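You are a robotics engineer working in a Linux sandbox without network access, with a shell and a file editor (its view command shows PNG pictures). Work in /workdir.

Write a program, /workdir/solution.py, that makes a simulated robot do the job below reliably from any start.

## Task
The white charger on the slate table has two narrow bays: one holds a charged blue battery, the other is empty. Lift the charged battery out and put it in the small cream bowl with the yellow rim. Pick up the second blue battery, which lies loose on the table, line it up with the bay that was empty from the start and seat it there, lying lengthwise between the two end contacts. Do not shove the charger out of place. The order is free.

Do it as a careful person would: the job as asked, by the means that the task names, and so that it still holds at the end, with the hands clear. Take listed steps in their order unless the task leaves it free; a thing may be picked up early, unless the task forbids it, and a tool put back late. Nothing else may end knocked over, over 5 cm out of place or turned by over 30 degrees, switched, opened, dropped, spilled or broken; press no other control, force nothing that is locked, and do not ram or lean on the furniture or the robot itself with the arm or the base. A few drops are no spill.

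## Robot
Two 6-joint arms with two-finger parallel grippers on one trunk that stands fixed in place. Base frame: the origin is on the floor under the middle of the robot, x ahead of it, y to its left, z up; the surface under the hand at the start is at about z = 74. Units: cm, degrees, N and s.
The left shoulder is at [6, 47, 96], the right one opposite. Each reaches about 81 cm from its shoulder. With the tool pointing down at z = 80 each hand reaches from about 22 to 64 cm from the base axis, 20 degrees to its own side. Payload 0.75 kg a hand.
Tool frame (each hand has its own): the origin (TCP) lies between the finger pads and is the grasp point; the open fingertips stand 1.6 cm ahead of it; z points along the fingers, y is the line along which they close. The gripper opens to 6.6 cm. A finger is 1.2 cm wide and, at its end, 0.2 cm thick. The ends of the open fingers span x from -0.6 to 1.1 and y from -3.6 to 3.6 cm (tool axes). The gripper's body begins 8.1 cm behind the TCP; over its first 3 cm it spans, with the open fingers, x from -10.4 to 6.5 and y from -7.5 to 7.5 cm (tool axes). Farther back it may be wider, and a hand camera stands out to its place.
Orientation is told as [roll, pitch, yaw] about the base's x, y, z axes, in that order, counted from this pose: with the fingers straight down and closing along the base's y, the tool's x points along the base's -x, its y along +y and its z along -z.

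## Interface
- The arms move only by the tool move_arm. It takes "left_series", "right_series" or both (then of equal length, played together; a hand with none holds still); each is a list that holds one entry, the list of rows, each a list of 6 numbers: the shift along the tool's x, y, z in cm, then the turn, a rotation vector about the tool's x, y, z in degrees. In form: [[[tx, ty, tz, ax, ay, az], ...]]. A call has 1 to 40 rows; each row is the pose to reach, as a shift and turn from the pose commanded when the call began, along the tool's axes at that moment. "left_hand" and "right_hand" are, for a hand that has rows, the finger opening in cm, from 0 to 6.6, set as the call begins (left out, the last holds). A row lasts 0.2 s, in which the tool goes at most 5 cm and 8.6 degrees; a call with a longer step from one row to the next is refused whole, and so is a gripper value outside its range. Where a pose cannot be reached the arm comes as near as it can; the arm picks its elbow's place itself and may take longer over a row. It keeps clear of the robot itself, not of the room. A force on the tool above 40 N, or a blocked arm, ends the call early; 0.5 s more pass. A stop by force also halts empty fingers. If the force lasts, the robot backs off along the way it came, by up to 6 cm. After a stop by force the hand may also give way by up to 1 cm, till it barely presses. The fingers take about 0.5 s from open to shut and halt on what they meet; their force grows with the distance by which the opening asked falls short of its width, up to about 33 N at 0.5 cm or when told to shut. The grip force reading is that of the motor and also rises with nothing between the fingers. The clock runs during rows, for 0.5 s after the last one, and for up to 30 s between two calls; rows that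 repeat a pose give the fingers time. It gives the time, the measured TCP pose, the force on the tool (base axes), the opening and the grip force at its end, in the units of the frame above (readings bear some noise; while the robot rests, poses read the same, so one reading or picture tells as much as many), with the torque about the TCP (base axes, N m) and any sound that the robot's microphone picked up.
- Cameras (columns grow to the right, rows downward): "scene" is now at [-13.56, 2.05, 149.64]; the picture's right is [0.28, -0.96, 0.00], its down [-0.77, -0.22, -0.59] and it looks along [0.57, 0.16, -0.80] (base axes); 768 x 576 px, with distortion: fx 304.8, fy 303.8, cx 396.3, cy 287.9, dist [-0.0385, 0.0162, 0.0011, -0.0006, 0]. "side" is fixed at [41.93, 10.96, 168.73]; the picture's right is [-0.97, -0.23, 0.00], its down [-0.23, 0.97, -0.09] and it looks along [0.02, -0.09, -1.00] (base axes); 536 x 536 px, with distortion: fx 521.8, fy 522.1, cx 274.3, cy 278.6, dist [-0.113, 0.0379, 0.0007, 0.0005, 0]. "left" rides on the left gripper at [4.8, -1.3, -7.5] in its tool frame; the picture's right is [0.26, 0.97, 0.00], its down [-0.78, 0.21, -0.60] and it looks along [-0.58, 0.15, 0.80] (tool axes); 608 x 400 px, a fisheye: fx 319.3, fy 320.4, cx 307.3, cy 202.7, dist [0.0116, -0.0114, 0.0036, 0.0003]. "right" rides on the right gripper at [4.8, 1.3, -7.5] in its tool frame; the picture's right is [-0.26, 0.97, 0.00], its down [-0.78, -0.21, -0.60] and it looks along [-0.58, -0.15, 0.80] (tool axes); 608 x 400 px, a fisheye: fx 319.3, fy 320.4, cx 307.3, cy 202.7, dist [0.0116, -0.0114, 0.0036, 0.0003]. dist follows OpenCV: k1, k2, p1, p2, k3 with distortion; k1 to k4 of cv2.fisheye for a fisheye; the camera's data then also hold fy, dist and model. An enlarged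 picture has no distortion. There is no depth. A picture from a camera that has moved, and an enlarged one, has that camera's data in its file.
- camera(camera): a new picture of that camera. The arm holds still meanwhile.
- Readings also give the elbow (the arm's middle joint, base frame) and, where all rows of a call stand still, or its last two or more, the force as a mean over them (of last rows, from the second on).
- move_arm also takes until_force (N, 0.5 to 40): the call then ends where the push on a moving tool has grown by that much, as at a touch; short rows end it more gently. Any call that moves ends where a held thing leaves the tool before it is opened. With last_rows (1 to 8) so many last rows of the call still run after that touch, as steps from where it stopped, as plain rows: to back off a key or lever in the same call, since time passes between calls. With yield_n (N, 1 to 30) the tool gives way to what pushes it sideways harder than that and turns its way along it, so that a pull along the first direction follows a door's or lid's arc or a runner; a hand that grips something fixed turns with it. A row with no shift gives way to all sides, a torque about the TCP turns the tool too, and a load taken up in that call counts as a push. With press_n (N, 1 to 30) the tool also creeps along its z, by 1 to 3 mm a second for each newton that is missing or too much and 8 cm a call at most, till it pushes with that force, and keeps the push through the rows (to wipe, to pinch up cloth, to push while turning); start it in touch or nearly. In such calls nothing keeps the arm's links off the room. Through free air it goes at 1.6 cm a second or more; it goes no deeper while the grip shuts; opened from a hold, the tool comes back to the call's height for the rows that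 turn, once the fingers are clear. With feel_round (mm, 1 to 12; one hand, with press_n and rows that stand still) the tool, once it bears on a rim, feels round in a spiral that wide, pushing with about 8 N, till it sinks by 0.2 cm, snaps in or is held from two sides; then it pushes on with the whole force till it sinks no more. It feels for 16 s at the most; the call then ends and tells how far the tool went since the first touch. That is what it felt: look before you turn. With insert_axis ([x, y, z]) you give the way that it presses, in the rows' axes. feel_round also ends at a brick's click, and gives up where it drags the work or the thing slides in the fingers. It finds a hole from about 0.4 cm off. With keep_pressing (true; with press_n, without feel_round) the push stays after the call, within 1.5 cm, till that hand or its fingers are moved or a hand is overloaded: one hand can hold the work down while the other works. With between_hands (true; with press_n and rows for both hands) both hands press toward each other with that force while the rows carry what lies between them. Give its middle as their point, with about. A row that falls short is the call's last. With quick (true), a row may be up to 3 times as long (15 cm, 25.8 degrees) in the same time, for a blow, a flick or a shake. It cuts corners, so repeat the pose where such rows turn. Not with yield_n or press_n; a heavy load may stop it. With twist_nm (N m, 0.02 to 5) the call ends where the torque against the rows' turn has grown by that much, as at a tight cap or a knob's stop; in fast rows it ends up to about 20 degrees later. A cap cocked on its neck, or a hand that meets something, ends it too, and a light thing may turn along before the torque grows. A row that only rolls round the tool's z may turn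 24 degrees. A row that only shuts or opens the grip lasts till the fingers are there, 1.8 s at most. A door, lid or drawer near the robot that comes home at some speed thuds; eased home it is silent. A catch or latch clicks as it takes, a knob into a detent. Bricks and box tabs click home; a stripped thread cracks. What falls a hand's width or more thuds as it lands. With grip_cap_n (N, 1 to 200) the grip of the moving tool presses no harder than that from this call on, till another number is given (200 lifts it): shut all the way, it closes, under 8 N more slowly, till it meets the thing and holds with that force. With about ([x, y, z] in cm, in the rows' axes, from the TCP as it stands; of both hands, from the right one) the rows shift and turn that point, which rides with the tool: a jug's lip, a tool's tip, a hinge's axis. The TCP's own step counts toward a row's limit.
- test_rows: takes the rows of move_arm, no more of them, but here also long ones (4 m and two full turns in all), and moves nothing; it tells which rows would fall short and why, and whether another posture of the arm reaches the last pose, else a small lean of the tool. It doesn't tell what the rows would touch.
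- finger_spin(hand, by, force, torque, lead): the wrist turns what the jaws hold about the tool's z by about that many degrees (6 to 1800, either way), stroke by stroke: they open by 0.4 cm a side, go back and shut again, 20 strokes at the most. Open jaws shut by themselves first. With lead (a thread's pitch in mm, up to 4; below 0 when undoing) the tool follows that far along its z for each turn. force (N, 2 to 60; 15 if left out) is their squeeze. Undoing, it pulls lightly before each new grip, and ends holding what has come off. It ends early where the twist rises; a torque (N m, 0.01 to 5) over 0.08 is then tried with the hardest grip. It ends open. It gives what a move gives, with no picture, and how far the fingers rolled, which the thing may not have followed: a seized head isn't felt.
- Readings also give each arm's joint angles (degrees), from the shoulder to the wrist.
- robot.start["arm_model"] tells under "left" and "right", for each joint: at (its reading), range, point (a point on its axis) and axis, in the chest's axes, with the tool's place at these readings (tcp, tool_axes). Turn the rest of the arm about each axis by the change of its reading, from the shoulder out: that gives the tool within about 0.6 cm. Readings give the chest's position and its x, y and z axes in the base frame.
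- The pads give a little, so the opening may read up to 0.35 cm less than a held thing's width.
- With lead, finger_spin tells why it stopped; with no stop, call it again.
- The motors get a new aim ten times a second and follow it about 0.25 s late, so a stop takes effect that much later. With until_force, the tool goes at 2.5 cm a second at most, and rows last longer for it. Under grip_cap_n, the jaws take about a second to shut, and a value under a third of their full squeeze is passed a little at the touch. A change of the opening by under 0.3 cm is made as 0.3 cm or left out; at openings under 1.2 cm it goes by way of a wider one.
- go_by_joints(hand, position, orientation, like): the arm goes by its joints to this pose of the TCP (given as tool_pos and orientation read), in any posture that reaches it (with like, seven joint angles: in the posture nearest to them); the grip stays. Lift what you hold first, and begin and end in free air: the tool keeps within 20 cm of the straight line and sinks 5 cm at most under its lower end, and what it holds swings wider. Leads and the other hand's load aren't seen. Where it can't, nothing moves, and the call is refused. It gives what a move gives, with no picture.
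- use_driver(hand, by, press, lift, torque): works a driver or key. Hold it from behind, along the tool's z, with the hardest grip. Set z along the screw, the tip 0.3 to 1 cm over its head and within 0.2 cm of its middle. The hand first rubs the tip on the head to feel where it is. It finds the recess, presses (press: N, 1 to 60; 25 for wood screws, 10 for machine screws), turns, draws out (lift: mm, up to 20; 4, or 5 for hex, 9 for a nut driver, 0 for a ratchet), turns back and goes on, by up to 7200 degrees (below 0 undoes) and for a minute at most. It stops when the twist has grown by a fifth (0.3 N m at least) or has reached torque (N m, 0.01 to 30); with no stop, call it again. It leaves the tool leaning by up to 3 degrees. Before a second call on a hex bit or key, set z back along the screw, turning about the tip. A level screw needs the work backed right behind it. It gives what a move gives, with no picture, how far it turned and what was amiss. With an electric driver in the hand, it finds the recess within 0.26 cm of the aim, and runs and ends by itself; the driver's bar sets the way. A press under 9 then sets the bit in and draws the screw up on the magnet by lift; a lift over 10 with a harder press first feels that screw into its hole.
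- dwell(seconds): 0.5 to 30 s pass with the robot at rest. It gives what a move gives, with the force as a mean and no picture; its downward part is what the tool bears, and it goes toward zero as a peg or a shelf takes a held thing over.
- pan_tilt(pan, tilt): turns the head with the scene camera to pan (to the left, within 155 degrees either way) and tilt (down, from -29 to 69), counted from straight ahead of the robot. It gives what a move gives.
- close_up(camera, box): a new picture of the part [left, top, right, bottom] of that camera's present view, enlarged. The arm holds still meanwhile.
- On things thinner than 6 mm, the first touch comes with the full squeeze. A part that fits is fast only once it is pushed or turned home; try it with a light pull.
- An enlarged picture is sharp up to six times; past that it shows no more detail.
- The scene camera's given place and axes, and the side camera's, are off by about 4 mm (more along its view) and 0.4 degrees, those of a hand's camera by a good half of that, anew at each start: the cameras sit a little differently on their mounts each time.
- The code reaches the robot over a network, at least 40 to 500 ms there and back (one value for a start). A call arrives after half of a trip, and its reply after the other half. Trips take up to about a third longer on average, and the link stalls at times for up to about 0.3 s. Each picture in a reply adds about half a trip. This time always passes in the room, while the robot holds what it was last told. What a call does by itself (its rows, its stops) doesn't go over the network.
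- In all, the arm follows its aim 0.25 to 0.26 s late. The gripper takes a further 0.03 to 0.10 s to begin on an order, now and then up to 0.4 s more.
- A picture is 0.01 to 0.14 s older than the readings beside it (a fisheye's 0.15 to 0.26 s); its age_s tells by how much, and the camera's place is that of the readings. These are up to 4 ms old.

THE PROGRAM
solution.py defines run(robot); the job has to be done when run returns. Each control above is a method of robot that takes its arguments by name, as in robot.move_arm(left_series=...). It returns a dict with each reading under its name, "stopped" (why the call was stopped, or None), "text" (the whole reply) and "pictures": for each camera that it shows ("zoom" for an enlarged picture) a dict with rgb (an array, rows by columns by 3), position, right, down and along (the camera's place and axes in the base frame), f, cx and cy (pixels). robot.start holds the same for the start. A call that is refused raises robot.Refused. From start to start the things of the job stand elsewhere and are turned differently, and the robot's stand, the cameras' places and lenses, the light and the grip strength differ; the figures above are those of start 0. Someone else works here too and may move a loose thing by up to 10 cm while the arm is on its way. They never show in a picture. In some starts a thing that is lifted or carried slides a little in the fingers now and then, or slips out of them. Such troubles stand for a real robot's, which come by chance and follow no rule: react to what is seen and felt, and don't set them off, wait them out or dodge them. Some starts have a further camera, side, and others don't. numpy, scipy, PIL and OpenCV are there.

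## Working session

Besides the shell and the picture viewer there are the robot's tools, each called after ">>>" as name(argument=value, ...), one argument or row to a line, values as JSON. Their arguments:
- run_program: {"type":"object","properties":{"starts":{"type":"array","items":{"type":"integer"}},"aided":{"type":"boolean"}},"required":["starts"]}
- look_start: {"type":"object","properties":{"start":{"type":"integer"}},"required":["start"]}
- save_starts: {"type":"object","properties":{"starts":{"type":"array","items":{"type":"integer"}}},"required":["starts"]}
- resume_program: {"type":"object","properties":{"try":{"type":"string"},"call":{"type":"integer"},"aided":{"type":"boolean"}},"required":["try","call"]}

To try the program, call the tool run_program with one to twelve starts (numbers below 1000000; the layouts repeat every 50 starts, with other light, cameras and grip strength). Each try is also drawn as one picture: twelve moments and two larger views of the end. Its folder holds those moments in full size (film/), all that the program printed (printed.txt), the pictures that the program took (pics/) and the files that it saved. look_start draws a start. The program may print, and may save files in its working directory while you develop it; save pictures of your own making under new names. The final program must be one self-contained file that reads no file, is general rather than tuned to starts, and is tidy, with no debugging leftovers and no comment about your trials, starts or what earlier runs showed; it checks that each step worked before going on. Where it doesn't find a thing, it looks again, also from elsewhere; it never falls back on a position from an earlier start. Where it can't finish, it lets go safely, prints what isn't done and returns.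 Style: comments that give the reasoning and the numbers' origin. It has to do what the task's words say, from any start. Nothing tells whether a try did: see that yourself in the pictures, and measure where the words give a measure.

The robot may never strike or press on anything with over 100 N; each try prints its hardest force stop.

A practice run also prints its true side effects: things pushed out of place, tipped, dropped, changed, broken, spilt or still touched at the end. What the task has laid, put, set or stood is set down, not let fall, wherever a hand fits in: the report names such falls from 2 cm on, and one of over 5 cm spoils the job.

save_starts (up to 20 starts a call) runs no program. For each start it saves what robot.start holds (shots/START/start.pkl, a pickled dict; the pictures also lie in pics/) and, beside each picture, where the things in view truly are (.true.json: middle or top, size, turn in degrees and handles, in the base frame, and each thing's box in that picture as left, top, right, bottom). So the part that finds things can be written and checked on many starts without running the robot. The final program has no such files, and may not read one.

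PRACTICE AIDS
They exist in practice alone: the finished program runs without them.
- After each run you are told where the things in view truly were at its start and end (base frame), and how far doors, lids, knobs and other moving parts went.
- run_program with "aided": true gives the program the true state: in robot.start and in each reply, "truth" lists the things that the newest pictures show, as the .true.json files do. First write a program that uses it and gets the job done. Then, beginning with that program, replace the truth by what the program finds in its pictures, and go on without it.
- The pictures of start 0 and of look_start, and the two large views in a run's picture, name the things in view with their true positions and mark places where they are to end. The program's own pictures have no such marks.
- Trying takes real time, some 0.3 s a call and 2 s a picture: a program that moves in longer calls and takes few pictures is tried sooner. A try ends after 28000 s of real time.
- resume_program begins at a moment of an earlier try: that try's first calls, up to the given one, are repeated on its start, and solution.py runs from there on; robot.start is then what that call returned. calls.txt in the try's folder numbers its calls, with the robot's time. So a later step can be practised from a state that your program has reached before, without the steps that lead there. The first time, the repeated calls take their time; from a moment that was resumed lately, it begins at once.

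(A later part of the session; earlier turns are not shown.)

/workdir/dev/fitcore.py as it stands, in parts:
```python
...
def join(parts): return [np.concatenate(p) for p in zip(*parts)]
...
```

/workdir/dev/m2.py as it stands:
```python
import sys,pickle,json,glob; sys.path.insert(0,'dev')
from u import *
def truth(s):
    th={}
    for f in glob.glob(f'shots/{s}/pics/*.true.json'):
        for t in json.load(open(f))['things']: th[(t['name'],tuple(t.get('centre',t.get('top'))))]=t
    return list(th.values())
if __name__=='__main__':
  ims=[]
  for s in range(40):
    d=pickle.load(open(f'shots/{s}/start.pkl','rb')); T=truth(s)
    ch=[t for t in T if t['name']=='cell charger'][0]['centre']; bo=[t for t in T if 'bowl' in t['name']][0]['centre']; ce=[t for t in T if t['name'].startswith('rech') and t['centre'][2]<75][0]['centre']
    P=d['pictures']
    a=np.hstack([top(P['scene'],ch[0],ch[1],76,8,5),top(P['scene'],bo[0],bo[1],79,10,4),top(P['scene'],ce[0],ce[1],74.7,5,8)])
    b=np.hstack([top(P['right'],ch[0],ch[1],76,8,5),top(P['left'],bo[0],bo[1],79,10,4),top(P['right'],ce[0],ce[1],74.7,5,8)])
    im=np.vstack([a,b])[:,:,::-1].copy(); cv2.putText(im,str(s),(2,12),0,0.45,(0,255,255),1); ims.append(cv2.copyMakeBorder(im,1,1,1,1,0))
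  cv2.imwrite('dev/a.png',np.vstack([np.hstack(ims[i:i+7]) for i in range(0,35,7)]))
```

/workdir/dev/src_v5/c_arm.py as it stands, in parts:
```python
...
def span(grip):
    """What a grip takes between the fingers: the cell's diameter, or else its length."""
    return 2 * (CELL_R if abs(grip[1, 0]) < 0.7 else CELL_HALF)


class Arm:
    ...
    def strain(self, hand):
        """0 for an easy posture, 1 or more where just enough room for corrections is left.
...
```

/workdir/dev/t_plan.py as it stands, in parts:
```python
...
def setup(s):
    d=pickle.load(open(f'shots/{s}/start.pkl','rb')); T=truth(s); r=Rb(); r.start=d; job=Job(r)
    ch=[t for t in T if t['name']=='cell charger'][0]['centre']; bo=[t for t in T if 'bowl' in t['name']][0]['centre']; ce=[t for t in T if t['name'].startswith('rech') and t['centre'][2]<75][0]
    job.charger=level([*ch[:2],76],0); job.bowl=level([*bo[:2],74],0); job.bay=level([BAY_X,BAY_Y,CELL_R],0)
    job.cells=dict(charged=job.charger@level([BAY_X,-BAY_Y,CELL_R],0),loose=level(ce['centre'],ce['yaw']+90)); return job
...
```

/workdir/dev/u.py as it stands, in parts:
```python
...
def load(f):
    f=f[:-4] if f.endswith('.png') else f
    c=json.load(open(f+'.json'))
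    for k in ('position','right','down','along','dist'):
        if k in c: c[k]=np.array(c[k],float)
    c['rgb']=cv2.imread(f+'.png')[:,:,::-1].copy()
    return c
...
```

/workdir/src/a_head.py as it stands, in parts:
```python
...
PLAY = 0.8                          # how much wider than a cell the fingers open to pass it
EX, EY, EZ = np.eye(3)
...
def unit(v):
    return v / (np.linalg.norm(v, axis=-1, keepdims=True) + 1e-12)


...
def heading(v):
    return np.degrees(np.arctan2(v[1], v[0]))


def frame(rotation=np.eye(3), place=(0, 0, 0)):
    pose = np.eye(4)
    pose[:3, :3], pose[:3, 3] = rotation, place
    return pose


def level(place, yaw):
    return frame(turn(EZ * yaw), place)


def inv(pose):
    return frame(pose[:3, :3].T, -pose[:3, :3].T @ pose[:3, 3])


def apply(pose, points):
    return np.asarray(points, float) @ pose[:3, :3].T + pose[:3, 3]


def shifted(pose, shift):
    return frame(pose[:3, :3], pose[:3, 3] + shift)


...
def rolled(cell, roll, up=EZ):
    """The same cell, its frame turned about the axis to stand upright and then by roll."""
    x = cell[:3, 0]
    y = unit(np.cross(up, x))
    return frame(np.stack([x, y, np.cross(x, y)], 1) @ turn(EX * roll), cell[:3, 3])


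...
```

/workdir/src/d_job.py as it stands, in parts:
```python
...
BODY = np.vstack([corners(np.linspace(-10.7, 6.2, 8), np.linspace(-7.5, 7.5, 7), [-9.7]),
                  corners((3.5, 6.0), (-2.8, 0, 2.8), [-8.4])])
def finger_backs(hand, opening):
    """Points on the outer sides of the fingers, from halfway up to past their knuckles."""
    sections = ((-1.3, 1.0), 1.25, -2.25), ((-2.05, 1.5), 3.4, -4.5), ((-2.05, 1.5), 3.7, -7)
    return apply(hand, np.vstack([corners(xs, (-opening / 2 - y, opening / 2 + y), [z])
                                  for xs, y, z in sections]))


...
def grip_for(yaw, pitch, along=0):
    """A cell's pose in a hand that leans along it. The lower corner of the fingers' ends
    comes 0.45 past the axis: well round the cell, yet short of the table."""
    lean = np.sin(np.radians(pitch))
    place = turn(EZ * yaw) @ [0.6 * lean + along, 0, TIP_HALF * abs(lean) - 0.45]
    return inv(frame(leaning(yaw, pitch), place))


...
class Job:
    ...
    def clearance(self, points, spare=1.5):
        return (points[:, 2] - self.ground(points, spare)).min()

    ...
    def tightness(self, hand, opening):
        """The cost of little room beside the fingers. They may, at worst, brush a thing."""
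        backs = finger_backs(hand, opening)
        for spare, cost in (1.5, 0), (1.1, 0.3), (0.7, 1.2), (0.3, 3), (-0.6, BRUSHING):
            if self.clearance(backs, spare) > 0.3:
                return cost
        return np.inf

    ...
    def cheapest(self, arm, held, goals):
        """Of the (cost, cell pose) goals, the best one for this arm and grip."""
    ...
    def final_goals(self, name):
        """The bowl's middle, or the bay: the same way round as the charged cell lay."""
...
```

```bash
cd /workdir && sed -n '421,$p' src/d_job.py
```

```text
        if name == "charged":
            place = self.bowl[:3, 3] + EZ * (BOWL_FLOOR + CELL_R)
            return [goal for yaw in range(0, 360, 20)
                    for goal in with_rolls(level(place, yaw), (-15, 0, 15), 20)]
        return [goal for yaw, cost in ((0, 0), (180, REVERSED)) for goal in with_rolls(
            self.charger @ self.bay @ level([0, 0, 0], yaw), range(-20, 21, 5), 10, cost)]

    def table_goals(self, name):
        """Free spots that both arms reach, rated by how well the cell can go on from there."""
        spots = [spot for spot in corners(range(30, 43, 2), range(-14, 15, 2), [TABLE_Z + CELL_R])
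                 if self.ground(spot + 5 * unit(corners((-1, 0, 1), (-1, 0, 1), [0]))).max()
                 == TABLE_Z]
        spots.sort(key=lambda spot: max(np.linalg.norm(spot - arm.points[1]) for arm in self.arms))
        final, goals = self.final_goals(name), []
        ways_on = sorted(((cost + self.cheapest(arm, grip, final)[0], arm, grip)
                          for cost, grip in GRIPS for arm in self.arms),
                         key=lambda way: way[0])[:10]
        for spot, yaw in itertools.product(spots[:5], range(0, 360, 30)):
            cell, best = level(spot, yaw), BRUSHING
            for cost, arm, grip in ways_on:
                if cost < best:
                    best = min(best, cost + self.cheapest(arm, grip, self.picks(cell))[0])
            goals += with_rolls(cell, (-10, 0, 10), 15, DETOUR + best)
        return goals

    def picks(self, cell):
        if self.on_charger(cell[:3, 3]):    # rolled, the lower finger meets its rail too soon
            return with_rolls(cell, range(-6, 7, 2), 2.5)
        return with_rolls(cell, range(-25, 26, 5), 12)

    def plan(self, cell, goals, grips):
        """The cost of the best way from the cell to a goal, and its arm, grip and roll."""
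        best, picks = (np.inf, None), self.picks(cell)
        for (grip_cost, grip), arm in itertools.product(grips, self.arms):
            cost, pick = self.cheapest(arm, grip, picks)
            cost += grip_cost + 0.5 * sum(arm is a and grip is g for a, g in self.failed_grips)
            if cost < best[0]:
                cost += self.cheapest(arm, grip, goals)[0]
            if cost < best[0]:
                best = cost, (arm, grip, rotvec_of(rolled(cell, 0)[:3, :3].T @ pick[:3, :3])[0])
        return best

    # -- handling
    def pick(self, name, arm, grip, roll):
        """Close in on the cell, looking anew at each step. False if things have moved."""
        expected = self.cells[name]
        in_bay = self.on_charger(expected[:3, 3])
        opening = span(grip) + (0.47 if in_bay else PLAY)       # 0.47: over the rails' middles

        def hand_at(cell):
            floor = self.charger[2, 3] + RAIL_H if in_bay else cell[2, 3] - CELL_R
            return kept_above(rolled(cell, roll) @ inv(grip), floor, opening)

        arm.set_fingers(opening)
        self.travel(arm, backed(hand_at(expected), 6))
        try:
            cell = self.cell_near(arm, expected, 0 if in_bay else 11)
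        except Trouble:
            self.false_alarms.append(expected)
            raise
        self.cells[name] = cell
        turned = cell[:3, 0] @ expected[:3, 0] < np.cos(np.radians(10))
        if self.bowl_has_moved() or turned or apart(cell, expected) > 2.5:
            return False
        for height in (2.8, 1.7):           # the fingers pass the cell's top at about 1.1
            arm.move(arm.above(hand_at(cell), height))
            cell = self.cell_near(arm, cell)
        arm.line_up(hand_at(cell), 0.3, 0.07)
        # The rails leave only 0.2 of the cell's lower half, and so does the table to a rolled
        # hand. Then the fingers are to rest on them, with a newton or so.
        press = 0.2 if in_bay or abs(roll) > 12 else 0.05
        for _ in range(4):
            arm.inch(shifted(hand_at(cell), EZ * -press), SHOULDER)
            with contextlib.suppress(Trouble):      # glare may hide it; the grip will tell
                cell = self.cell_near(arm, cell)
            if not arm.is_above(hand_at(cell), 0.6, (opening - span(grip)) / 2 - 0.04):
                arm.inch(arm.above(hand_at(cell), 0.7))
                arm.line_up(hand_at(cell), 0.3, 0.07)
            elif arm.hand[2, 3] - hand_at(cell)[2, 3] < 0.07:
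                break
        arm.note_hold(cell)
        arm.held[1, 3] = 0      # the fingers centre it
        arm.set_fingers(0)
        if not arm.holds():
            raise Trouble("the fingers did not shut on the cell")
        arm.inch(shifted(arm.hand, EZ * 2.2))
        self.check_hold(arm)
        return True

    def release(self, arm):
        """Open just wide enough to come free, and rise."""
        cell = arm.hand @ arm.held
        arm.loosen()
        arm.inch(shifted(arm.hand, EZ * 4))
        return cell

    def seat(self, name, arm):
        """Line the cell up above the contacts, lower it between them and let go."""
        goal = inv(self.charger) @ self.goal_for(arm, self.final_goals(name))

        def hand_for(height):
            return shifted(self.charger @ goal, EZ * height) @ inv(arm.held)

        self.bring(arm, hand_for(CONTACT_H + 1.5) @ arm.held)
        highest = 0     # it may sink once it has been lined up, and on only if it gains
        for _ in range(12):
            ends = cell_bottom(self.watch(arm))[:, 2]
            if ends.max() < CONTACT_H - 0.15:
                break           # both ends are down between the contacts
            entry = hand_for(CONTACT_H - 0.3)
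            free = np.ptp(ends) < 0.3 and ends.min() < highest
            if free and arm.is_above(entry, 0.08 if ends.max() > CONTACT_H else 0.15, 0.2):
                # Fingers that open on the rails would drag the charger along.
                floor = self.charger[2, 3] + RAIL_H + 0.3
                clear = kept_above(hand_for(0.1), floor, 2 * CELL_R + PLAY)
                arm.inch(arm.above(entry, min(clear[2, 3] - entry[2, 3], -0.1)), SHOULDER)
                highest = ends.min() - 0.05
                continue
            if not free or ends.min() < CONTACT_H + 0.3:
                arm.move(arm.above(entry, 1.3), pace=0.3)
            arm.line_up(entry, 0.05, 0.12)
            highest = CONTACT_H + 1.4
        else:
            raise Trouble("the cell does not go into the bay")
        self.cells[name] = self.release(arm)

    def put_in_bowl(self, name, arm):
        goal = self.goal_for(arm, self.final_goals(name))
        self.bring(arm, shifted(goal, EZ * (BOWL_H + 1.5)))
        view = self.check_hold(arm)
        view.solids.append(cell_solid(arm.hand @ arm.held))
        bowl = find_bowl(view, around(self.bowl[:3, 3], 12))
        if bowl is None:
            raise Trouble("the bowl is not where it was")
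        self.bowl = bowl
        goal = self.goal_for(arm, self.final_goals(name))
        self.bring(arm, shifted(goal, EZ * 0.1))
        self.cells[name] = self.release(arm)
        self.cells[name] = self.cell_near(arm, self.cells[name], 4)

    def lay_down(self, name, arm, goals):
        """Set the cell on the table. The soft arm allows aiming 0.2 too low, to be sure."""
        goal = self.goal_for(arm, self.table_goals(name) if self.bowl_has_moved() else goals)
        self.bring(arm, shifted(goal, EZ * 1.8))
        self.check_hold(arm)
        arm.move(shifted(goal, EZ * -0.2) @ inv(arm.held), pace=0.4)
        self.cells[name] = self.release(arm)
        self.cells[name] = self.cell_near(arm, self.cells[name], 4)

    def carry(self, name):
        """Take a cell to its goal, and return True, or else to a handier spot."""
        cell, spots = self.cells[name], self.table_goals(name)
        direct = self.plan(cell, self.final_goals(name), GRIPS)
        detour = self.plan(cell, spots, GRIPS + ODD_GRIPS)
        plan = direct[1] if direct[0] < detour[0] else detour[1]
        if plan is None:
            raise Trouble(f"the {name} cell is out of reach")
        arm = plan[0]
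        if name == "loose" and plan is direct[1]:
            self.inspect(self.other(arm))
        else:
            self.park(self.other(arm))
        try:
            if not self.pick(name, *plan):
                return False
            if plan is detour[1]:
                self.lay_down(name, arm, spots)
                return False
            (self.seat if name == "loose" else self.put_in_bowl)(name, arm)
            return True
        except (Trouble, self.robot.Refused):
            self.failed_grips.append(plan[:2])
            self.let_go(name, arm)
            raise

    def let_go(self, name, arm):
        """After trouble: never drop a cell that is still held, but lay it on the table."""
        if arm.held is not None:
            self.cells[name] = arm.hand @ arm.held
            if arm.holds():
                with contextlib.suppress(Trouble, self.robot.Refused):
                    arm.move(shifted(arm.hand, EZ * 2))
                    arm.settle_aim()
                    self.lay_down(name, arm, self.table_goals(name))
        if arm.held is not None:
            arm.loosen()

    def prepare(self):
        self.robot.pan_tilt(pan=0, tilt=52)     # at the middle of the work area
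        self.whole_pictures.update(self.robot.camera(camera="scene")["pictures"])
        for arm in self.arms:
            if arm.reading("opening") < WIDE_OPEN - 0.1:
                arm.set_fingers(WIDE_OPEN)
            if not arm.calibrate_camera():
                self.park(arm)
                arm.calibrate_camera()

    def work(self):
        """One round: look at everything, then do what is left. True if nothing was."""
        self.survey()
        left = [name for name in self.cells if not self.done(name) and name not in self.missing]
        for name in left:
            self.bystander, = (cell for other, cell in self.cells.items() if other != name)
            if not any(self.carry(name) for _ in range(5)):
                raise Trouble(f"the {name} cell does not get to its goal")
        if self.missing:
            raise Trouble(f"the {min(self.missing)} cell is nowhere to be seen")
        return not left


def run(robot):
    job = Job(robot)
    job.prepare()
    for job.round in range(12):
        try:
            if job.work():
                break
        except (Trouble, robot.Refused) as trouble:
            print(f"Looking again: {trouble}.")
    for arm in job.arms:
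        with contextlib.suppress(Trouble, robot.Refused):
            job.park(arm)
    for name, goal in (("loose", "seated in the empty bay"), ("charged", "in the bowl")):
        print(f"{'Done' if job.done(name) else 'NOT DONE'}: the {name} cell {goal}.")
```

```bash
cd /workdir && ls runs/020* && cat dev/trace.py && cat dev/sumd.py && cat dev/sumr.py
```

```text
runs/020_start51:
calls.txt
dev.pkl
dev.txt
film
film.png
fits0.png
fits1.png
fits10.png
fits11.png
fits12.png
fits13.png
fits14.png
fits15.png
fits2.png
fits3.png
fits4.png
fits5.png
fits6.png
fits7.png
fits8.png
fits9.png
pics
printed.txt
solution.py

runs/020_start52:
calls.txt
dev.pkl
dev.txt
film
film.png
fits0.png
fits1.png
fits10.png
fits11.png
fits12.png
fits13.png
fits2.png
fits3.png
fits4.png
fits5.png
fits6.png
fits7.png
fits8.png
fits9.png
pics
printed.txt
solution.py

runs/020_start53:
calls.txt
dev.pkl
dev.txt
film
film.png
fits0.png
fits1.png
fits10.png
fits2.png
fits3.png
fits4.png
fits5.png
fits6.png
fits7.png
fits8.png
fits9.png
pics
printed.txt
solution.py

runs/020_start59:
calls.txt
dev.pkl
dev.txt
film
film.png
fits0.png
fits1.png
fits2.png
fits3.png
fits4.png
fits5.png
fits6.png
fits7.png
fits8.png
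pics
printed.txt
solution.py

runs/020_start63:
calls.txt
dev.pkl
dev.txt
film
film.png
fits0.png
fits1.png
fits10.png
fits11.png
fits12.png
fits13.png
fits14.png
fits15.png
fits2.png
fits3.png
fits4.png
fits5.png
fits6.png
fits7.png
fits8.png
fits9.png
pics
printed.txt
solution.py

runs/020_start86:
calls.txt
dev.pkl
dev.txt
film
film.png
fits0.png
fits1.png
fits10.png
fits11.png
fits2.png
fits3.png
fits4.png
fits5.png
fits6.png
fits7.png
fits8.png
fits9.png
pics
printed.txt
solution.py
# ---- development wrapper: logs only ----
import pickle, time
_run = run
def run(robot):
    np.set_printoptions(precision=2,suppress=True,linewidth=200,floatmode='fixed',sign=' ')
    f=open('dev.txt','w'); state={'n':0,'truth':None,'t':0}; moves=[]; views=[]; thumbs=[]
    def P(*a): print(f"{state['t']:6.1f}",*a,file=f,flush=True)
    def ps(p): return 'None' if p is None else f"{p[:3,3]} h{heading(p[:3,0]):.1f} t{np.degrees(np.arcsin(p[2,0])):.1f}"
    class R:
        start=robot.start; Refused=robot.Refused
        def __getattr__(s,k):
            def call(**kw):
                o=getattr(robot,k)(**kw); state['n']+=1; state['t']=o.get('time_s',state['t'])
                if o.get('stopped'): P('STOPPED',o['stopped'])
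                for c,p in (o.get('pictures') or {}).items(): p['n']=state['n']
                if o.get('truth') and o.get('pictures'):
                    P('      truth',[(t['centre'],t['yaw'],t['tilt']) for t in o['truth'] if t['name'].startswith('rech')],[(t['name'][-4:],t['centre'][:2]) for t in o['truth'] if t['name'].endswith(('bowl','charger'))])
                return o
            return call
    g=globals(); _fit=fit
    def fit2(vs,outline,guess,spread,reach):
        pose,hits,n=_fit(vs,outline,guess,spread,reach); v=vs[-1]
        P(f"    fit#{v.lens.get('n')} {outline.__name__[:-8]}{'2'*(len(vs)>1)} {hits}/{n}",ps(pose),'moved',change_between(guess,pose))
        e=apply(inv(pose),v.eye); pts=apply(pose,outline(e,e)[0]); px=v.pixels(pts); seen=v.sees(pts)
        lo=px.min(0); hi=px.max(0); c=(lo+hi)/2; h=max((hi-lo).max()*0.62,20); k=150/h
        im=cv2.warpAffine(np.ascontiguousarray(v.lens['rgb'][:,:,::-1]),np.array([[k,0,150-k*c[0]],[0,k,150-k*c[1]]]),(300,300),flags=cv2.INTER_CUBIC)
        for q,s in zip(px,seen): cv2.circle(im,tuple(int(x) for x in ((q-c)*k+150)*16),14,(0,255,0) if s else (0,0,255),-1,cv2.LINE_AA,4)
        cv2.putText(im,f"#{v.lens.get('n')} {hits}/{n}",(3,14),0,0.5,(0,255,255),1); thumbs.append(im)
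        return pose,hits,n
    g['fit']=fit2
    _vi=View.__init__
    def vi(s,picture,pose=None,solids=()):
        _vi(s,picture,pose,solids)
        if 'n' in picture: views.append((picture['n'],s))
    View.__init__=vi
    _fb=find_bowl
    def fb(v,a):
        b=_fb(v,a); P(f"    bowl#{v.lens.get('n')}",ps(b)); return b
    g['find_bowl']=fb
    _fc=find_cells
    def fc(v,a,z):
        c=_fc(v,a,z); P(f"    cells#{v.lens.get('n')}",[ps(x)+f" L{cell_likeness(v,[x])[0]:.2f}" for x in c]); return c
    g['find_cells']=fc
    def wrapm(cls,name,show):
        old=getattr(cls,name)
        def new(s,*a,**k):
            t0=time.process_time()
            if cls is Job and name in('survey','carry','seat','put_in_bowl','lay_down','pick','let_go'): P(name.upper(),*[x if isinstance(x,str) else x.name for x in a if isinstance(x,(str,Arm))],*([f"{a[2][:3,0]} pitch {np.degrees(np.arcsin(abs(a[2][2,0]))):.0f} roll {a[3]:.0f} at {ps(s.cells[a[0]])}"] if name=='pick' else []))
            try: r=old(s,*a,**k)
            except Exception as e:
                if name in('carry','survey'): P('TROUBLE',repr(e))
                raise
            if show: P(' ',name,show(s,r,*a,**k),f'({time.process_time()-t0:.1f}s)' if time.process_time()-t0>1 else '')
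            return r
        setattr(cls,name,new)
    wrapm(Arm,'move',lambda s,r,goal,**k:f"{s.name} err {change_between(goal,s.hand)}")
    wrapm(Arm,'inch',lambda s,r,goal,j=SHOULDER+WRIST:f"{s.name} {'S'*j[1]+'W'*j[3]} err {change_between(s.above(goal,s.hand[2,3]-goal[2,3]) if j.sum()<4 else goal,s.hand)} dz {s.hand[2,3]-goal[2,3]:.2f} F {s.reading('ft_force')}")
    wrapm(Job,'travel',lambda s,r,arm,goal,*a:f"{arm.name} to {goal[:3,3]} err {change_between(goal,arm.hand)} q {arm.joints.round().astype(int)}")
    wrapm(Arm,'correct',lambda s,r,a,b:f"{s.name} by {change_between(a,b)} off {s.offsets} shift {s.shift}")
    wrapm(Arm,'set_fingers',lambda s,r,o:f"{s.name} {o} -> {s.reading('opening')} F {s.reading('finger_force')}")
    wrapm(Job,'check_hold',lambda s,r,arm:f"held {arm.held[:3,3]} axis {arm.held[:3,0]} open {arm.reading('opening')}")
    wrapm(Job,'watch',lambda s,r,arm:f"in bay frame {ps(inv(level(s.bay[:3,3],0))@r)} held {arm.held[:3,3]} {arm.held[:3,0]}")
    wrapm(Job,'plan',lambda s,r,cell,goals,*a:'None' if r[1] is None else f"cost {r[0]:.1f} {r[1][0].name} grip axis {r[1][1][:3,0]} pitch {np.degrees(np.arcsin(abs(r[1][1][2,0]))):.0f} roll {r[1][2]:.0f}")
    wrapm(Job,'survey',lambda s,r:f"charger {ps(s.charger)} bowl {ps(s.bowl)} "+' '.join(f'{k} {ps(v)}' for k,v in s.cells.items())+f' missing {s.missing}')
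    for n in('carry','seat','put_in_bowl','lay_down','pick','let_go'): wrapm(Job,n,None)
    _drive=Arm.drive
    def drive(s,goals):
        q0,a0,t0=s.joints,s.aim,state['t']; _drive(s,goals); moves.append((s.name,q0,a0,np.array(goals),s.aim,s.joints,t0,state['t']))
    Arm.drive=drive
    try: _run(R())
    finally:
        pickle.dump(dict(moves=moves,views=[(n,v.pose,v.solids) for n,v in views]),open('dev.pkl','wb'))
        while len(thumbs)%6: thumbs.append(np.zeros((300,300,3),np.uint8))
        for k in range(0,len(thumbs),24):
            t=thumbs[k:k+24]; cv2.imwrite(f'fits{k//24}.png',np.vstack([np.hstack(t[i:i+6]) for i in range(0,len(t),6)]))
import sys,re,ast,numpy as np
for run in sys.argv[1:]:
    print('==',run); T=open(run+'/dev.txt').read().splitlines(); tr=None; show=False; miss=0
    for l in T:
        if 'truth' in l:
            k=l.index('] ['); cells=ast.literal_eval(l[l.index('truth')+6:k+1]); things=dict(ast.literal_eval(l[k+2:]))
            if 'rger' in things: ch=things['rger']
            tr=[([round(c[0]-ch[0],1),round(c[1]-ch[1],1),round(c[2]-76,1)],y+90) for c,y,t in cells]
        elif 'TROUBLE' in l or 'STOPPED' in l: print('  ',l[:130])
        elif ' survey ' in l:
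            m=re.search(r'charger \[([^\]]*)\]',l); c=np.array(m[1].split(),float)
            est=[(np.round(np.array(p.split(),float)-c,1).tolist(),h,t) for p,h,t in re.findall(r'(?:charged|loose) \[([^\]]*)\] h(\S+) t(\S+)',l)]
            print('  ',l[:7],'seen',est,l[l.index('missing')+8:][:11],'\n             true',tr,ch)
        elif ' PICK' in l: print('  ',l[:l.index(' at ')])
import sys,re,glob,ast,numpy as np
for run in sys.argv[1:]:
    print('==',run); T=open(run+'/dev.txt').read().splitlines(); last={}; phase=''; cells=None
    for l in T:
        if re.search(r'STOPPED|TROUBLE|LET_GO|DROP',l): print('  ',l[:150].replace('stopped in row','row').replace('; the commanded pose is now the measured one',''))
        elif 'watch in' in l: print('  ',l[:66])
        elif re.search(r' (PICK|SEAT|PUT_IN_BOWL|LAY_DOWN|SURVEY)',l): phase=' '.join(l[7:].split()[:3]); 'PICK' in l and print('  ',l[:130])
        elif 'set_fingers' in l: phase+=' f'+l.split()[3]
        elif 'truth' in l:
            k=l.index('] [') if '] [' in l else None
            if k:
                for n,p in ast.literal_eval(l[k+2:]):
                    if n in last and np.hypot(*np.subtract(p,last[n]))>0.15: print('  ',l[:7],'   MOVED',n,last[n],'->',p,'in',phase)
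                    if n not in last or np.hypot(*np.subtract(p,last[n]))>0.15: last[n]=p
        elif 'check_hold' in l and 'v' in __import__('os').environ.get('V',''): print('  ',l[:100])
    print('  ',[x[:30] for x in open(run+'/printed.txt').read().strip().splitlines()[-2:]])
```

```bash
cd /workdir && grep -n -B25 -A6 "cannot be put down" runs/020*/*86*/printed.txt | cut -c1-260 | head -80
```

```text
grep: runs/020*/*86*/printed.txt: No such file or directory
```

```bash
cd /workdir && grep -n -B32 -A3 "cannot be put down" runs/020_start86/dev.txt | grep -v "fit#" | cut -c1-240 | head -70; cat dev/ed.py; cat dev/t_odd.py
```

```text
136- 103.8       truth [([46.9, -1.8, 77.5], -108.0, 48), ([34.9, -20.1, 74.7], 154.0, 0)] [('bowl', [35.2, 16.3]), ('rger', [49.7, 0.1])]
138- 103.8   correct left by [-0.02 -0.03 -0.01 -0.02  0.37 -0.01] off [ 0.10 -0.05 -0.09  0.57 -1.54 -0.06] shift [ 0.23 -0.34  0.03] 
141- 106.0   move left err [-0.08 -0.04 -0.02 -0.03 -0.05  0.20] 
142- 106.0       truth [([46.9, -1.8, 77.5], -108.0, 48), ([34.9, -20.1, 74.7], 154.0, 0)] [('bowl', [35.2, 16.3]), ('rger', [49.7, 0.1])]
144- 106.0   correct left by [-0.01 -0.02  0.01  0.12  0.02  0.02] off [ 0.12 -0.05 -0.10  0.58 -1.42 -0.12] shift [ 0.24 -0.40  0.03] 
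147- 108.6   inch left S err [-0.21 -0.08  0.00  0.07  0.36  0.12] dz -0.19 F [-4.10  6.30  4.30] 
148- 108.6       truth [([46.9, -1.8, 77.5], -108.0, 48), ([34.9, -20.1, 74.7], 154.0, 0)] [('bowl', [35.2, 16.3]), ('rger', [49.7, 0.1])]
152- 110.0   set_fingers left 0 -> 1.27 F 32.4 
153- 112.3   inch left SW err [-0.06 -0.12  0.28 -0.41  0.22  0.07] dz 0.28 F [  9.40 -15.00  -7.50] 
154- 112.3       truth [([46.9, -1.8, 80.0], -107.0, 48), ([34.9, -20.1, 74.7], 154.0, 0)] [('bowl', [35.2, 16.3]), ('rger', [49.7, 0.1])]
156- 112.3   correct left by [ 0.01  0.05 -0.00  0.09 -0.01  0.12] off [ 0.11 -0.05 -0.09  0.54 -1.29 -0.06] shift [ 0.25 -0.42  0.03] 
159- 112.3   check_hold held [-0.43  0.05 -0.39] axis [-0.95  0.01  0.32] open 1.27 
160- 112.3 PUT_IN_BOWL charged left
161- 112.3 LET_GO charged left
162- 115.2   move left err [-0.02 -0.05  0.31 -0.41  0.05  0.24] 
163- 115.2 LAY_DOWN charged left
164- 115.2       truth [([46.9, -1.9, 82.3], -107.0, 49), ([34.9, -20.1, 74.7], 154.0, 0)] [('bowl', [35.2, 16.3]), ('rger', [49.7, 0.1])]
165- 115.2     bowl#55 [ 35.25  16.00  74.00] h0.0 t0.0
166- 120.4   set_fingers left 2.4 -> 2.37 F 0.1 
167- 122.9   set_fingers left 3.17 -> 3.15 F 0.1 
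168: 122.9 TROUBLE Trouble('the cell cannot be put down the way it is held')
169- 122.9 SURVEY
170- 128.9   travel left to [  36.00   36.00  104.00] err [-0.03 -0.05  0.06 -0.01  0.04  0.17] q [ 19  -8 100   0  90  20] 
171- 128.9       truth [([39.7, -2.7, 74.7], 113.0, 48), ([34.9, -20.1, 74.7], 154.0, 0)] [('bowl', [35.2, 16.3])]
A,B,C,D='src/a_head.py','src/b_vision.py','src/c_arm.py','src/d_job.py'
def sub(path,old,new):
    s=open(path).read(); assert s.count(old)==1,(path,old,s.count(old)); open(path,'w').write(s.replace(old,new))
def between(path,a,b,new):
    s=open(path).read(); i=s.index(a); j=s.index(b,i); open(path,'w').write(s[:i]+new+s[j:])
src=open('dev/t_plan.py').read().split("if __name__")[0]; exec(src)
rng=np.random.default_rng(int(sys.argv[1]))
for s in map(int,sys.argv[2:]):
    for p,y in (([-1.6,.4,.65],163),([-1.3,-4.1,.65],0),([-1.2,0,.65],0),([4.2,0.1,.65],0),([1.9,-1.3,1.2],-46),([-3.5,1,.65],90),([-1.2,-2.2,1.6],0)):
        job=setup(s); job.cells['charged']=job.charger@level(p,y); print(s,p,y,' , '.join(legs(job,'charged')),flush=True)
```

```bash
cd /workdir && cat dev/t_plan.py; cat dev/drop.py; grep -n "plan cost\|PICK" runs/020_start86/dev.txt | head -12 | cut -c1-220; sed -n 118,136p runs/020_start86/dev.txt | cut -c1-220
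```

```text
import sys,pickle,time; sys.path.insert(0,'dev')
import glob
exec('\n'.join(open(f).read() for f in sorted(glob.glob('src/[a-z]_*.py'))))
from m2 import truth
np.set_printoptions(precision=1,suppress=True,linewidth=200)
class Rb: pass
def setup(s):
    d=pickle.load(open(f'shots/{s}/start.pkl','rb')); T=truth(s); r=Rb(); r.start=d; job=Job(r)
    ch=[t for t in T if t['name']=='cell charger'][0]['centre']; bo=[t for t in T if 'bowl' in t['name']][0]['centre']; ce=[t for t in T if t['name'].startswith('rech') and t['centre'][2]<75][0]
    job.charger=level([*ch[:2],76],0); job.bowl=level([*bo[:2],74],0); job.bay=level([BAY_X,BAY_Y,CELL_R],0)
    job.cells=dict(charged=job.charger@level([BAY_X,-BAY_Y,CELL_R],0),loose=level(ce['centre'],ce['yaw']+90)); return job
def legs(job,name):
    out=[]; job.bystander,=(c for o,c in job.cells.items() if o!=name)
    for _ in range(5):
        t0=time.time(); cell,spots=job.cells[name],job.table_goals(name); fin=job.final_goals(name)
        d=job.plan(cell,fin,GRIPS); e=job.plan(cell,spots,GRIPS+ODD_GRIPS)
        c,p=d if d[0]<e[0] else e
        if p is None: return out+['NONE']
        arm,grip,roll=p; g=job.cheapest(arm,grip,fin if p is d[1] else spots)[1]; job.cells[name]=g
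        out.append(f"{arm.name[0]} {'END ' if abs(grip[1,0])>.7 else 'OFF ' if np.linalg.norm(grip[:3,3])>1 else ''}p{np.degrees(np.arcsin(grip[2,0]*-np.sign(grip[0,0]))):.0f} r{roll:.0f}>{g[:2,3].round().astype(int)} h{heading(g[:3,0]):.0f} r{np.degrees(np.arcsin(g[2,1])):.0f} c{c:.1f}/{d[0]:.1f} {time.time()-t0:.0f}s")
        if p is d[1]: return out
    return out+['LOOP']
if __name__=='__main__':
    for s in map(int,sys.argv[1:]):
        job=setup(s); print(s,job.charger[:2,3],' , '.join(legs(job,'charged')),' ## ',' , '.join(legs(job,'loose')),flush=True)
# ---- development only: drop cells on purpose along their real way, to practise recovery ----
_travel=Job.travel; _drops={'charged':3,'loose':3}
def travel(job,arm,goal,margin=4.0,pace=3.0):
    if not hasattr(job,'rng'): job.rng=np.random.default_rng(int(abs(np.sum(job.robot.start['left_tool_pos'])*1000)))
    name='loose' if job.bystander is job.cells['charged'] else 'charged'
    if margin==0.9 and _drops[name]:
        _drops[name]-=1; share=job.rng.uniform(0.05,0.8)
        if job.on_charger((goal@arm.held)[:3,3]): share=1-share
        _travel(job,arm,nudged(arm.hand,change_between(arm.hand,goal)*share),margin,pace)
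        p=inv(job.charger)@arm.hand@arm.held; arm.set_fingers(2.4); job.robot.dwell(seconds=1)
        raise Trouble(f'DROP of {name} at {p[:3,3].round(1)} yaw {heading(p[:3,0]):.0f}')
    _travel(job,arm,goal,margin,pace)
Job.travel=travel
51:  23.9   plan cost 5.2 right grip axis [-0.87  0.00  0.50] pitch 30 roll 2 
53:  32.6 PICK charged right [-0.87  0.00  0.50] pitch 30 roll 2 at [51.86 -2.68 76.61] h-0.5 t0.3
123:  80.9   plan cost 2.1 left grip axis [-0.94  0.00  0.34] pitch 20 roll -2 
124:  80.9   plan cost 3.1 right grip axis [-0.97  0.00  0.26] pitch 15 roll 0 
126:  90.2 PICK charged left [-0.94  0.00  0.34] pitch 20 roll -2 at [47.52 -2.39 77.45] h-0.5 t19.5
194: 141.3   plan cost 1.7 left grip axis [ 1.00 -0.00 -0.09] pitch 5 roll 15 
195: 141.3   plan cost 3.0 right grip axis [ 0.98 -0.00 -0.17] pitch 10 roll 0 (1.1s)
197: 150.5 PICK charged left [ 1.00 -0.00 -0.09] pitch 5 roll 15 at [39.90 -3.39 74.72] h-156.0 t0.0
254: 203.9   plan cost 6.6 right grip axis [-0.87  0.00  0.50] pitch 30 roll -10 
255: 203.9   plan cost 5.1 right grip axis [ 1.00 -0.00  0.00] pitch 0 roll 0 (1.2s)
257: 217.3 PICK loose right [ 1.00 -0.00  0.00] pitch 0 roll 0 at [ 35.24 -20.98  74.72] h-116.0 t0.0
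306: 254.4   plan cost 2.0 left grip axis [-0.87  0.00  0.50] pitch 30 roll 0 
  80.9     fit#39 cell2 87/196 [48.75 -2.36 77.86] h-178.3 t-18.6 moved [  0.02  -0.20   0.14   3.21 -13.42  -8.33]
  80.9     fit#39 cell2 127/196 [47.52 -2.35 77.42] h0.6 t18.8 moved [  0.06   0.05  -0.19   3.34 -13.65  -9.37]
  80.9     cells#35 ['[ 35.25 -20.98  74.72] h-116.0 t0.0 L1.00', '[49.67 -2.48 74.72] h0.0 t0.0 L0.83']
  80.9   survey charger [50.31 -0.51 76.00] h-0.2 t0.0 bowl [ 35.25  16.00  74.00] h0.0 t0.0 charged [47.52 -2.39 77.45] h-0.5 t19.5 loose [ 35.25 -20.98  74.72] h-116.0 t0.0 missing set() (1.9s)
  80.9 CARRY charged
  80.9   plan cost 2.1 left grip axis [-0.94  0.00  0.34] pitch 20 roll -2 
  80.9   plan cost 3.1 right grip axis [-0.97  0.00  0.26] pitch 15 roll 0 
  90.2   travel right to [ 36.00 -36.00 104.00] err [ 0.02 -0.03 -0.06 -0.03 -0.22  0.04] q [20 -7 99  3 89 22] 
  90.2 PICK charged left [-0.94  0.00  0.34] pitch 20 roll -2 at [47.52 -2.39 77.45] h-0.5 t19.5
  91.3   set_fingers left 1.9 -> 1.93 F 0.1 
  99.6   travel left to [43.99 -2.17 81.89] err [-0.09 -0.07 -0.05  0.11  0.22 -0.25] q [ 63  49  65 -44  54  85] 
  99.6       truth [([46.9, -1.8, 77.5], -108.0, 48), ([34.9, -20.1, 74.7], 154.0, 0)] [('bowl', [35.2, 16.3]), ('rger', [49.7, 0.1])]
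  99.6     fit#43 charger 112/186 [50.32 -0.52 76.05] h-0.3 t0.4 moved [ 0.01 -0.01  0.05  0.06 -0.39 -0.09]
  99.6     fit#43 cell 75/98 [47.48 -2.37 77.43] h-0.2 t19.4 moved [-0.03  0.01 -0.01 -0.10  0.03  0.28]
  99.6     fit#43 cell 75/98 [47.48 -2.37 77.43] h-0.2 t19.4 moved [-0.03  0.01 -0.01 -0.10  0.03  0.28]
  99.6       truth [([46.9, -1.8, 77.5], -108.0, 48), ([34.9, -20.1, 74.7], 154.0, 0)] [('bowl', [35.2, 16.3]), ('rger', [49.7, 0.1])]
  99.6     bowl#44 [ 35.00  16.00  74.00] h0.0 t0.0
 103.8   move left err [-0.06 -0.07  0.00 -0.09  0.12 -0.08] 
 103.8       truth [([46.9, -1.8, 77.5], -108.0, 48), ([34.9, -20.1, 74.7], 154.0, 0)] [('bowl', [35.2, 16.3]), ('rger', [49.7, 0.1])]
```

```bash
cd /workdir && cat > dev/t_bowl.py <<'EOF'
src=open('dev/t_plan.py').read().split("if __name__")[0]; exec(src)
job=setup(36); job.bowl=level([35,16,74],0); job.charger=level([50.3,-.5,76],0); job.bystander=job.cells['loose']
arm=job.arms[0]
for pitch in (5,10,15,18.7,25,30,35):
  row=[]
  for along in (-1,-.5,0,.5,1):
    for depth in (0,0.2):
      g=grip_for(0,pitch,along); g=shifted(g,-EZ*depth)
      c,goal=job.cheapest(arm,g,job.final_goals('charged')); row.append(f'{c:5.1f}')
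  print(pitch,' '.join(row))
held=rolled(frame(np.outer(unit(np.array([-.95,.01,.32])),EX),[-.43,.05,-.39]),0,up=-EZ)
for cost,cell in job.final_goals('charged')[1::3]:
    hand=cell@inv(held); print(heading(cell[:3,0]).round(), hand[:3,3], 'body',job.clearance(apply(hand,BODY)).round(2),'tight',job.tightness(hand,span(held)+PLAY),'strain',arm.strain(hand), [job.clearance(finger_backs(hand,2.23),s).round(2) for s in (1.5,.3,-.6)])
EOF
python3 dev/t_bowl.py
```

```text
5   0.0   0.0   0.0   0.0   0.0   0.0   0.0   0.0   0.0   0.0
10   0.2   0.2   0.2   0.2   0.2   0.2   0.2   0.2   0.2   0.2
15   0.4   inf   0.4   0.4   0.4   0.4   0.4   0.4   0.4   0.4
18.7   inf   inf   0.5   inf   0.5   0.6   0.5   0.6   0.5   0.6
25   inf   inf   inf   inf   inf   inf   inf   inf   inf   inf
30   inf   inf   inf   inf   inf   inf   inf   inf   inf   inf
35   inf   inf   inf   inf   inf   inf   inf   inf   inf   inf
0.0 [34.7 16.  74.7] body 1.15 tight inf strain 0.1968034997201907 [np.float64(0.14), np.float64(0.14), np.float64(0.14)]
20.0 [34.7 15.9 74.7] body 1.15 tight inf strain 0.00553599403891484 [np.float64(0.14), np.float64(0.14), np.float64(0.14)]
40.0 [34.8 15.8 74.7] body 1.15 tight inf strain 0.0 [np.float64(0.14), np.float64(0.14), np.float64(0.14)]
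60.0 [34.9 15.7 74.7] body 1.15 tight inf strain 0.025748290838730484 [np.float64(0.14), np.float64(0.14), np.float64(0.14)]
80.0 [35.  15.7 74.7] body 1.15 tight inf strain 0.2590727034609037 [np.float64(0.14), np.float64(0.14), np.float64(0.14)]
100.0 [35.1 15.7 74.7] body 1.15 tight inf strain 0.7425575695345111 [np.float64(0.14), np.float64(0.14), np.float64(0.14)]
120.0 [35.2 15.8 74.7] body 1.15 tight inf strain inf [np.float64(0.14), np.float64(0.14), np.float64(0.14)]
140.0 [35.2 15.9 74.7] body 1.15 tight inf strain inf [np.float64(0.14), np.float64(0.14), np.float64(0.14)]
160.0 [35.3 15.9 74.7] body 1.15 tight inf strain inf [np.float64(0.14), np.float64(0.14), np.float64(0.14)]
180.0 [35.3 16.  74.7] body 1.15 tight inf strain 0.4242101334270315 [np.float64(0.14), np.float64(0.14), np.float64(0.14)]
-160.0 [35.3 16.1 74.7] body 1.15 tight inf strain 0.09124807912967466 [np.float64(0.14), np.float64(0.14), np.float64(0.14)]
-140.0 [35.2 16.2 74.7] body 1.15 tight inf strain 0.0 [np.float64(0.14), np.float64(0.14), np.float64(0.14)]
-120.0 [35.1 16.3 74.7] body 1.15 tight inf strain 0.0 [np.float64(0.14), np.float64(0.14), np.float64(0.14)]
-100.0 [35.  16.3 74.7] body 1.15 tight inf strain 0.11328049675468797 [np.float64(0.14), np.float64(0.14), np.float64(0.14)]
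-80.0 [34.9 16.3 74.7] body 1.15 tight inf strain 0.4771696229023369 [np.float64(0.14), np.float64(0.14), np.float64(0.14)]
-60.0 [34.8 16.2 74.7] body 1.15 tight inf strain 0.9237428607955607 [np.float64(0.14), np.float64(0.14), np.float64(0.14)]
-40.0 [34.8 16.1 74.7] body 1.15 tight inf strain inf [np.float64(0.14), np.float64(0.14), np.float64(0.14)]
-20.0 [34.7 16.1 74.7] body 1.15 tight inf strain 0.613938459424237 [np.float64(0.14), np.float64(0.14), np.float64(0.14)]
```

```bash
cd /workdir && cat shots/0/*.true.json 2>/dev/null | head -c 2500; ls shots/0 shots/0/pics runs/018_start36/pics | head -80; cat dev/show.py
```

```text
runs/018_start36/pics:
000_left.json
000_left.png
000_right.json
000_right.png
000_scene.json
000_scene.png
000_side.json
000_side.png
002_scene.json
002_scene.png
003_left.json
003_left.png
004_right.json
004_right.png
010_zoom.json
010_zoom.png
013_zoom.json
013_zoom.png
014_zoom.json
014_zoom.png
017_zoom.json
017_zoom.png
022_right.json
022_right.png
023_zoom.json
023_zoom.png
026_right.json
026_right.png
028_right.json
028_right.png
031_right.json
031_right.png
033_right.json
033_right.png
035_right.json
035_right.png
038_right.json
038_right.png
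041_right.json
041_right.png
044_zoom.json
044_zoom.png
045_right.json
045_right.png
047_zoom.json
047_zoom.png
048_right.json
048_right.png
051_zoom.json
051_zoom.png
052_right.json
052_right.png
056_zoom.json
056_zoom.png
061_right.json
061_right.png
062_zoom.json
062_zoom.png
065_right.json
065_right.png
067_right.json
067_right.png
070_right.json
070_right.png
073_right.json
073_right.png
074_zoom.json
074_zoom.png
082_zoom.json
082_zoom.png
085_zoom.json
085_zoom.png
087_zoom.json
087_zoom.png
090_left.json
090_left.png
092_left.json
092_left.png
095_left.json
exec(open('dev/rep.py').read())
run=sys.argv[1]; V=views(run); ims=[]
for n in map(int,sys.argv[3:]):
    v=V[n]; im=np.ascontiguousarray(v.lens['rgb'][:,:,::-1]); im=cv2.resize(im,(int(im.shape[1]*520/im.shape[0]),520),interpolation=cv2.INTER_CUBIC)
    c=np.zeros((520,790,3),np.uint8); c[:,:im.shape[1]]=im[:,:790]; cv2.putText(c,f'#{n}',(3,18),0,0.7,(0,255,255),2); ims.append(c); print(n,v.file)
while len(ims)%2: ims.append(ims[0]*0)
cv2.imwrite(sys.argv[2],np.vstack([np.hstack(ims[i:i+2]) for i in range(0,len(ims),2)]))
```

```bash
cd /workdir && grep -n "PUT_IN_BOWL" -A22 runs/018_start35/dev.txt | grep -o "fit#[0-9]*\|bowl#[0-9]*\|cells#[0-9]*" | tr '\n' ' '; ls shots | head -50 | tr '\n' ' '; ls shots/1 shots/1/* | head -30
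```

```text
fit#78 fit#78 bowl#78 cells#82 fit#82 fit#82 fit#82 fit#84 fit#84 fit#84 fit#84 fit#84 0 1 10 11 12 13 14 15 16 17 18 19 2 20 21 22 23 24 25 26 27 28 29 3 30 31 32 33 34 35 36 37 38 39 4 5 6 7 8 9 shots/1/start.pkl

shots/1:
pics
start.pkl

shots/1/pics:
000_left.json
000_left.png
000_left.true.json
000_right.json
000_right.png
000_right.true.json
000_scene.json
000_scene.png
000_scene.true.json
000_side.json
000_side.png
000_side.true.json
```

```bash
cd /workdir && python3 - <<'EOF'
import json
for t in json.load(open('shots/1/pics/000_scene.true.json')) if isinstance(json.load(open('shots/1/pics/000_scene.true.json')),list) else json.load(open('shots/1/pics/000_scene.true.json'))['things']: print(t)
EOF
python3 dev/show.py runs/018_start35 /tmp/a.png 78 82
```

```text
{'name': 'rechargeable cell', 'centre': [46.2, -7.1, 76.7], 'size': [1.4, 4.9, 1.4], 'yaw': -90.0, 'tilt': 9, 'foot_top_z': [75.9, 77.5], 'box': [416, 297, 422, 313]}
{'name': 'small mixing bowl', 'centre': [35.8, 13.7, 76.8], 'size': [15.0, 15.0, 5.6], 'yaw': 170.0, 'tilt': 0, 'foot_top_z': [74.0, 79.6], 'box': [306, 310, 367, 363]}
{'name': 'rechargeable cell', 'centre': [39.6, -27.8, 74.7], 'size': [1.4, 4.9, 1.4], 'yaw': 141.0, 'tilt': 0, 'foot_top_z': [74.0, 75.4], 'box': [489, 322, 509, 336]}
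{'name': 'left charger bay', 'top': [46.2, -2.8, 76.0], 'size': [1.7, 5.3], 'yaw': -90.0}
{'name': 'cell charger', 'centre': [44.6, -5.0, 75.6], 'size': [10.0, 11.7, 3.2], 'yaw': -90.0, 'tilt': 0, 'foot_top_z': [74.0, 77.2], 'box': [392, 296, 431, 334]}
{'name': 'cell charger cord', 'centre': [57.6, -3.4, 77.2], 'corners': [[64.9, -5.1, 77.2], [59.0, 0.6, 78.9], [50.5, -5.0, 75.0], [51.3, -6.9, 74.5]], 'top_z': 82.0, 'box': [389, 258, 419, 297]}
{'name': 'cell charger plug', 'centre': [68.0, -5.0, 76.1], 'size': [3.6, 4.0, 4.3], 'yaw': -90.0, 'tilt': 1, 'foot_top_z': [74.0, 78.3], 'box': [402, 245, 414, 259]}
78 runs/018_start35/pics/096_left.png
82 runs/018_start35/pics/101_left.png
```

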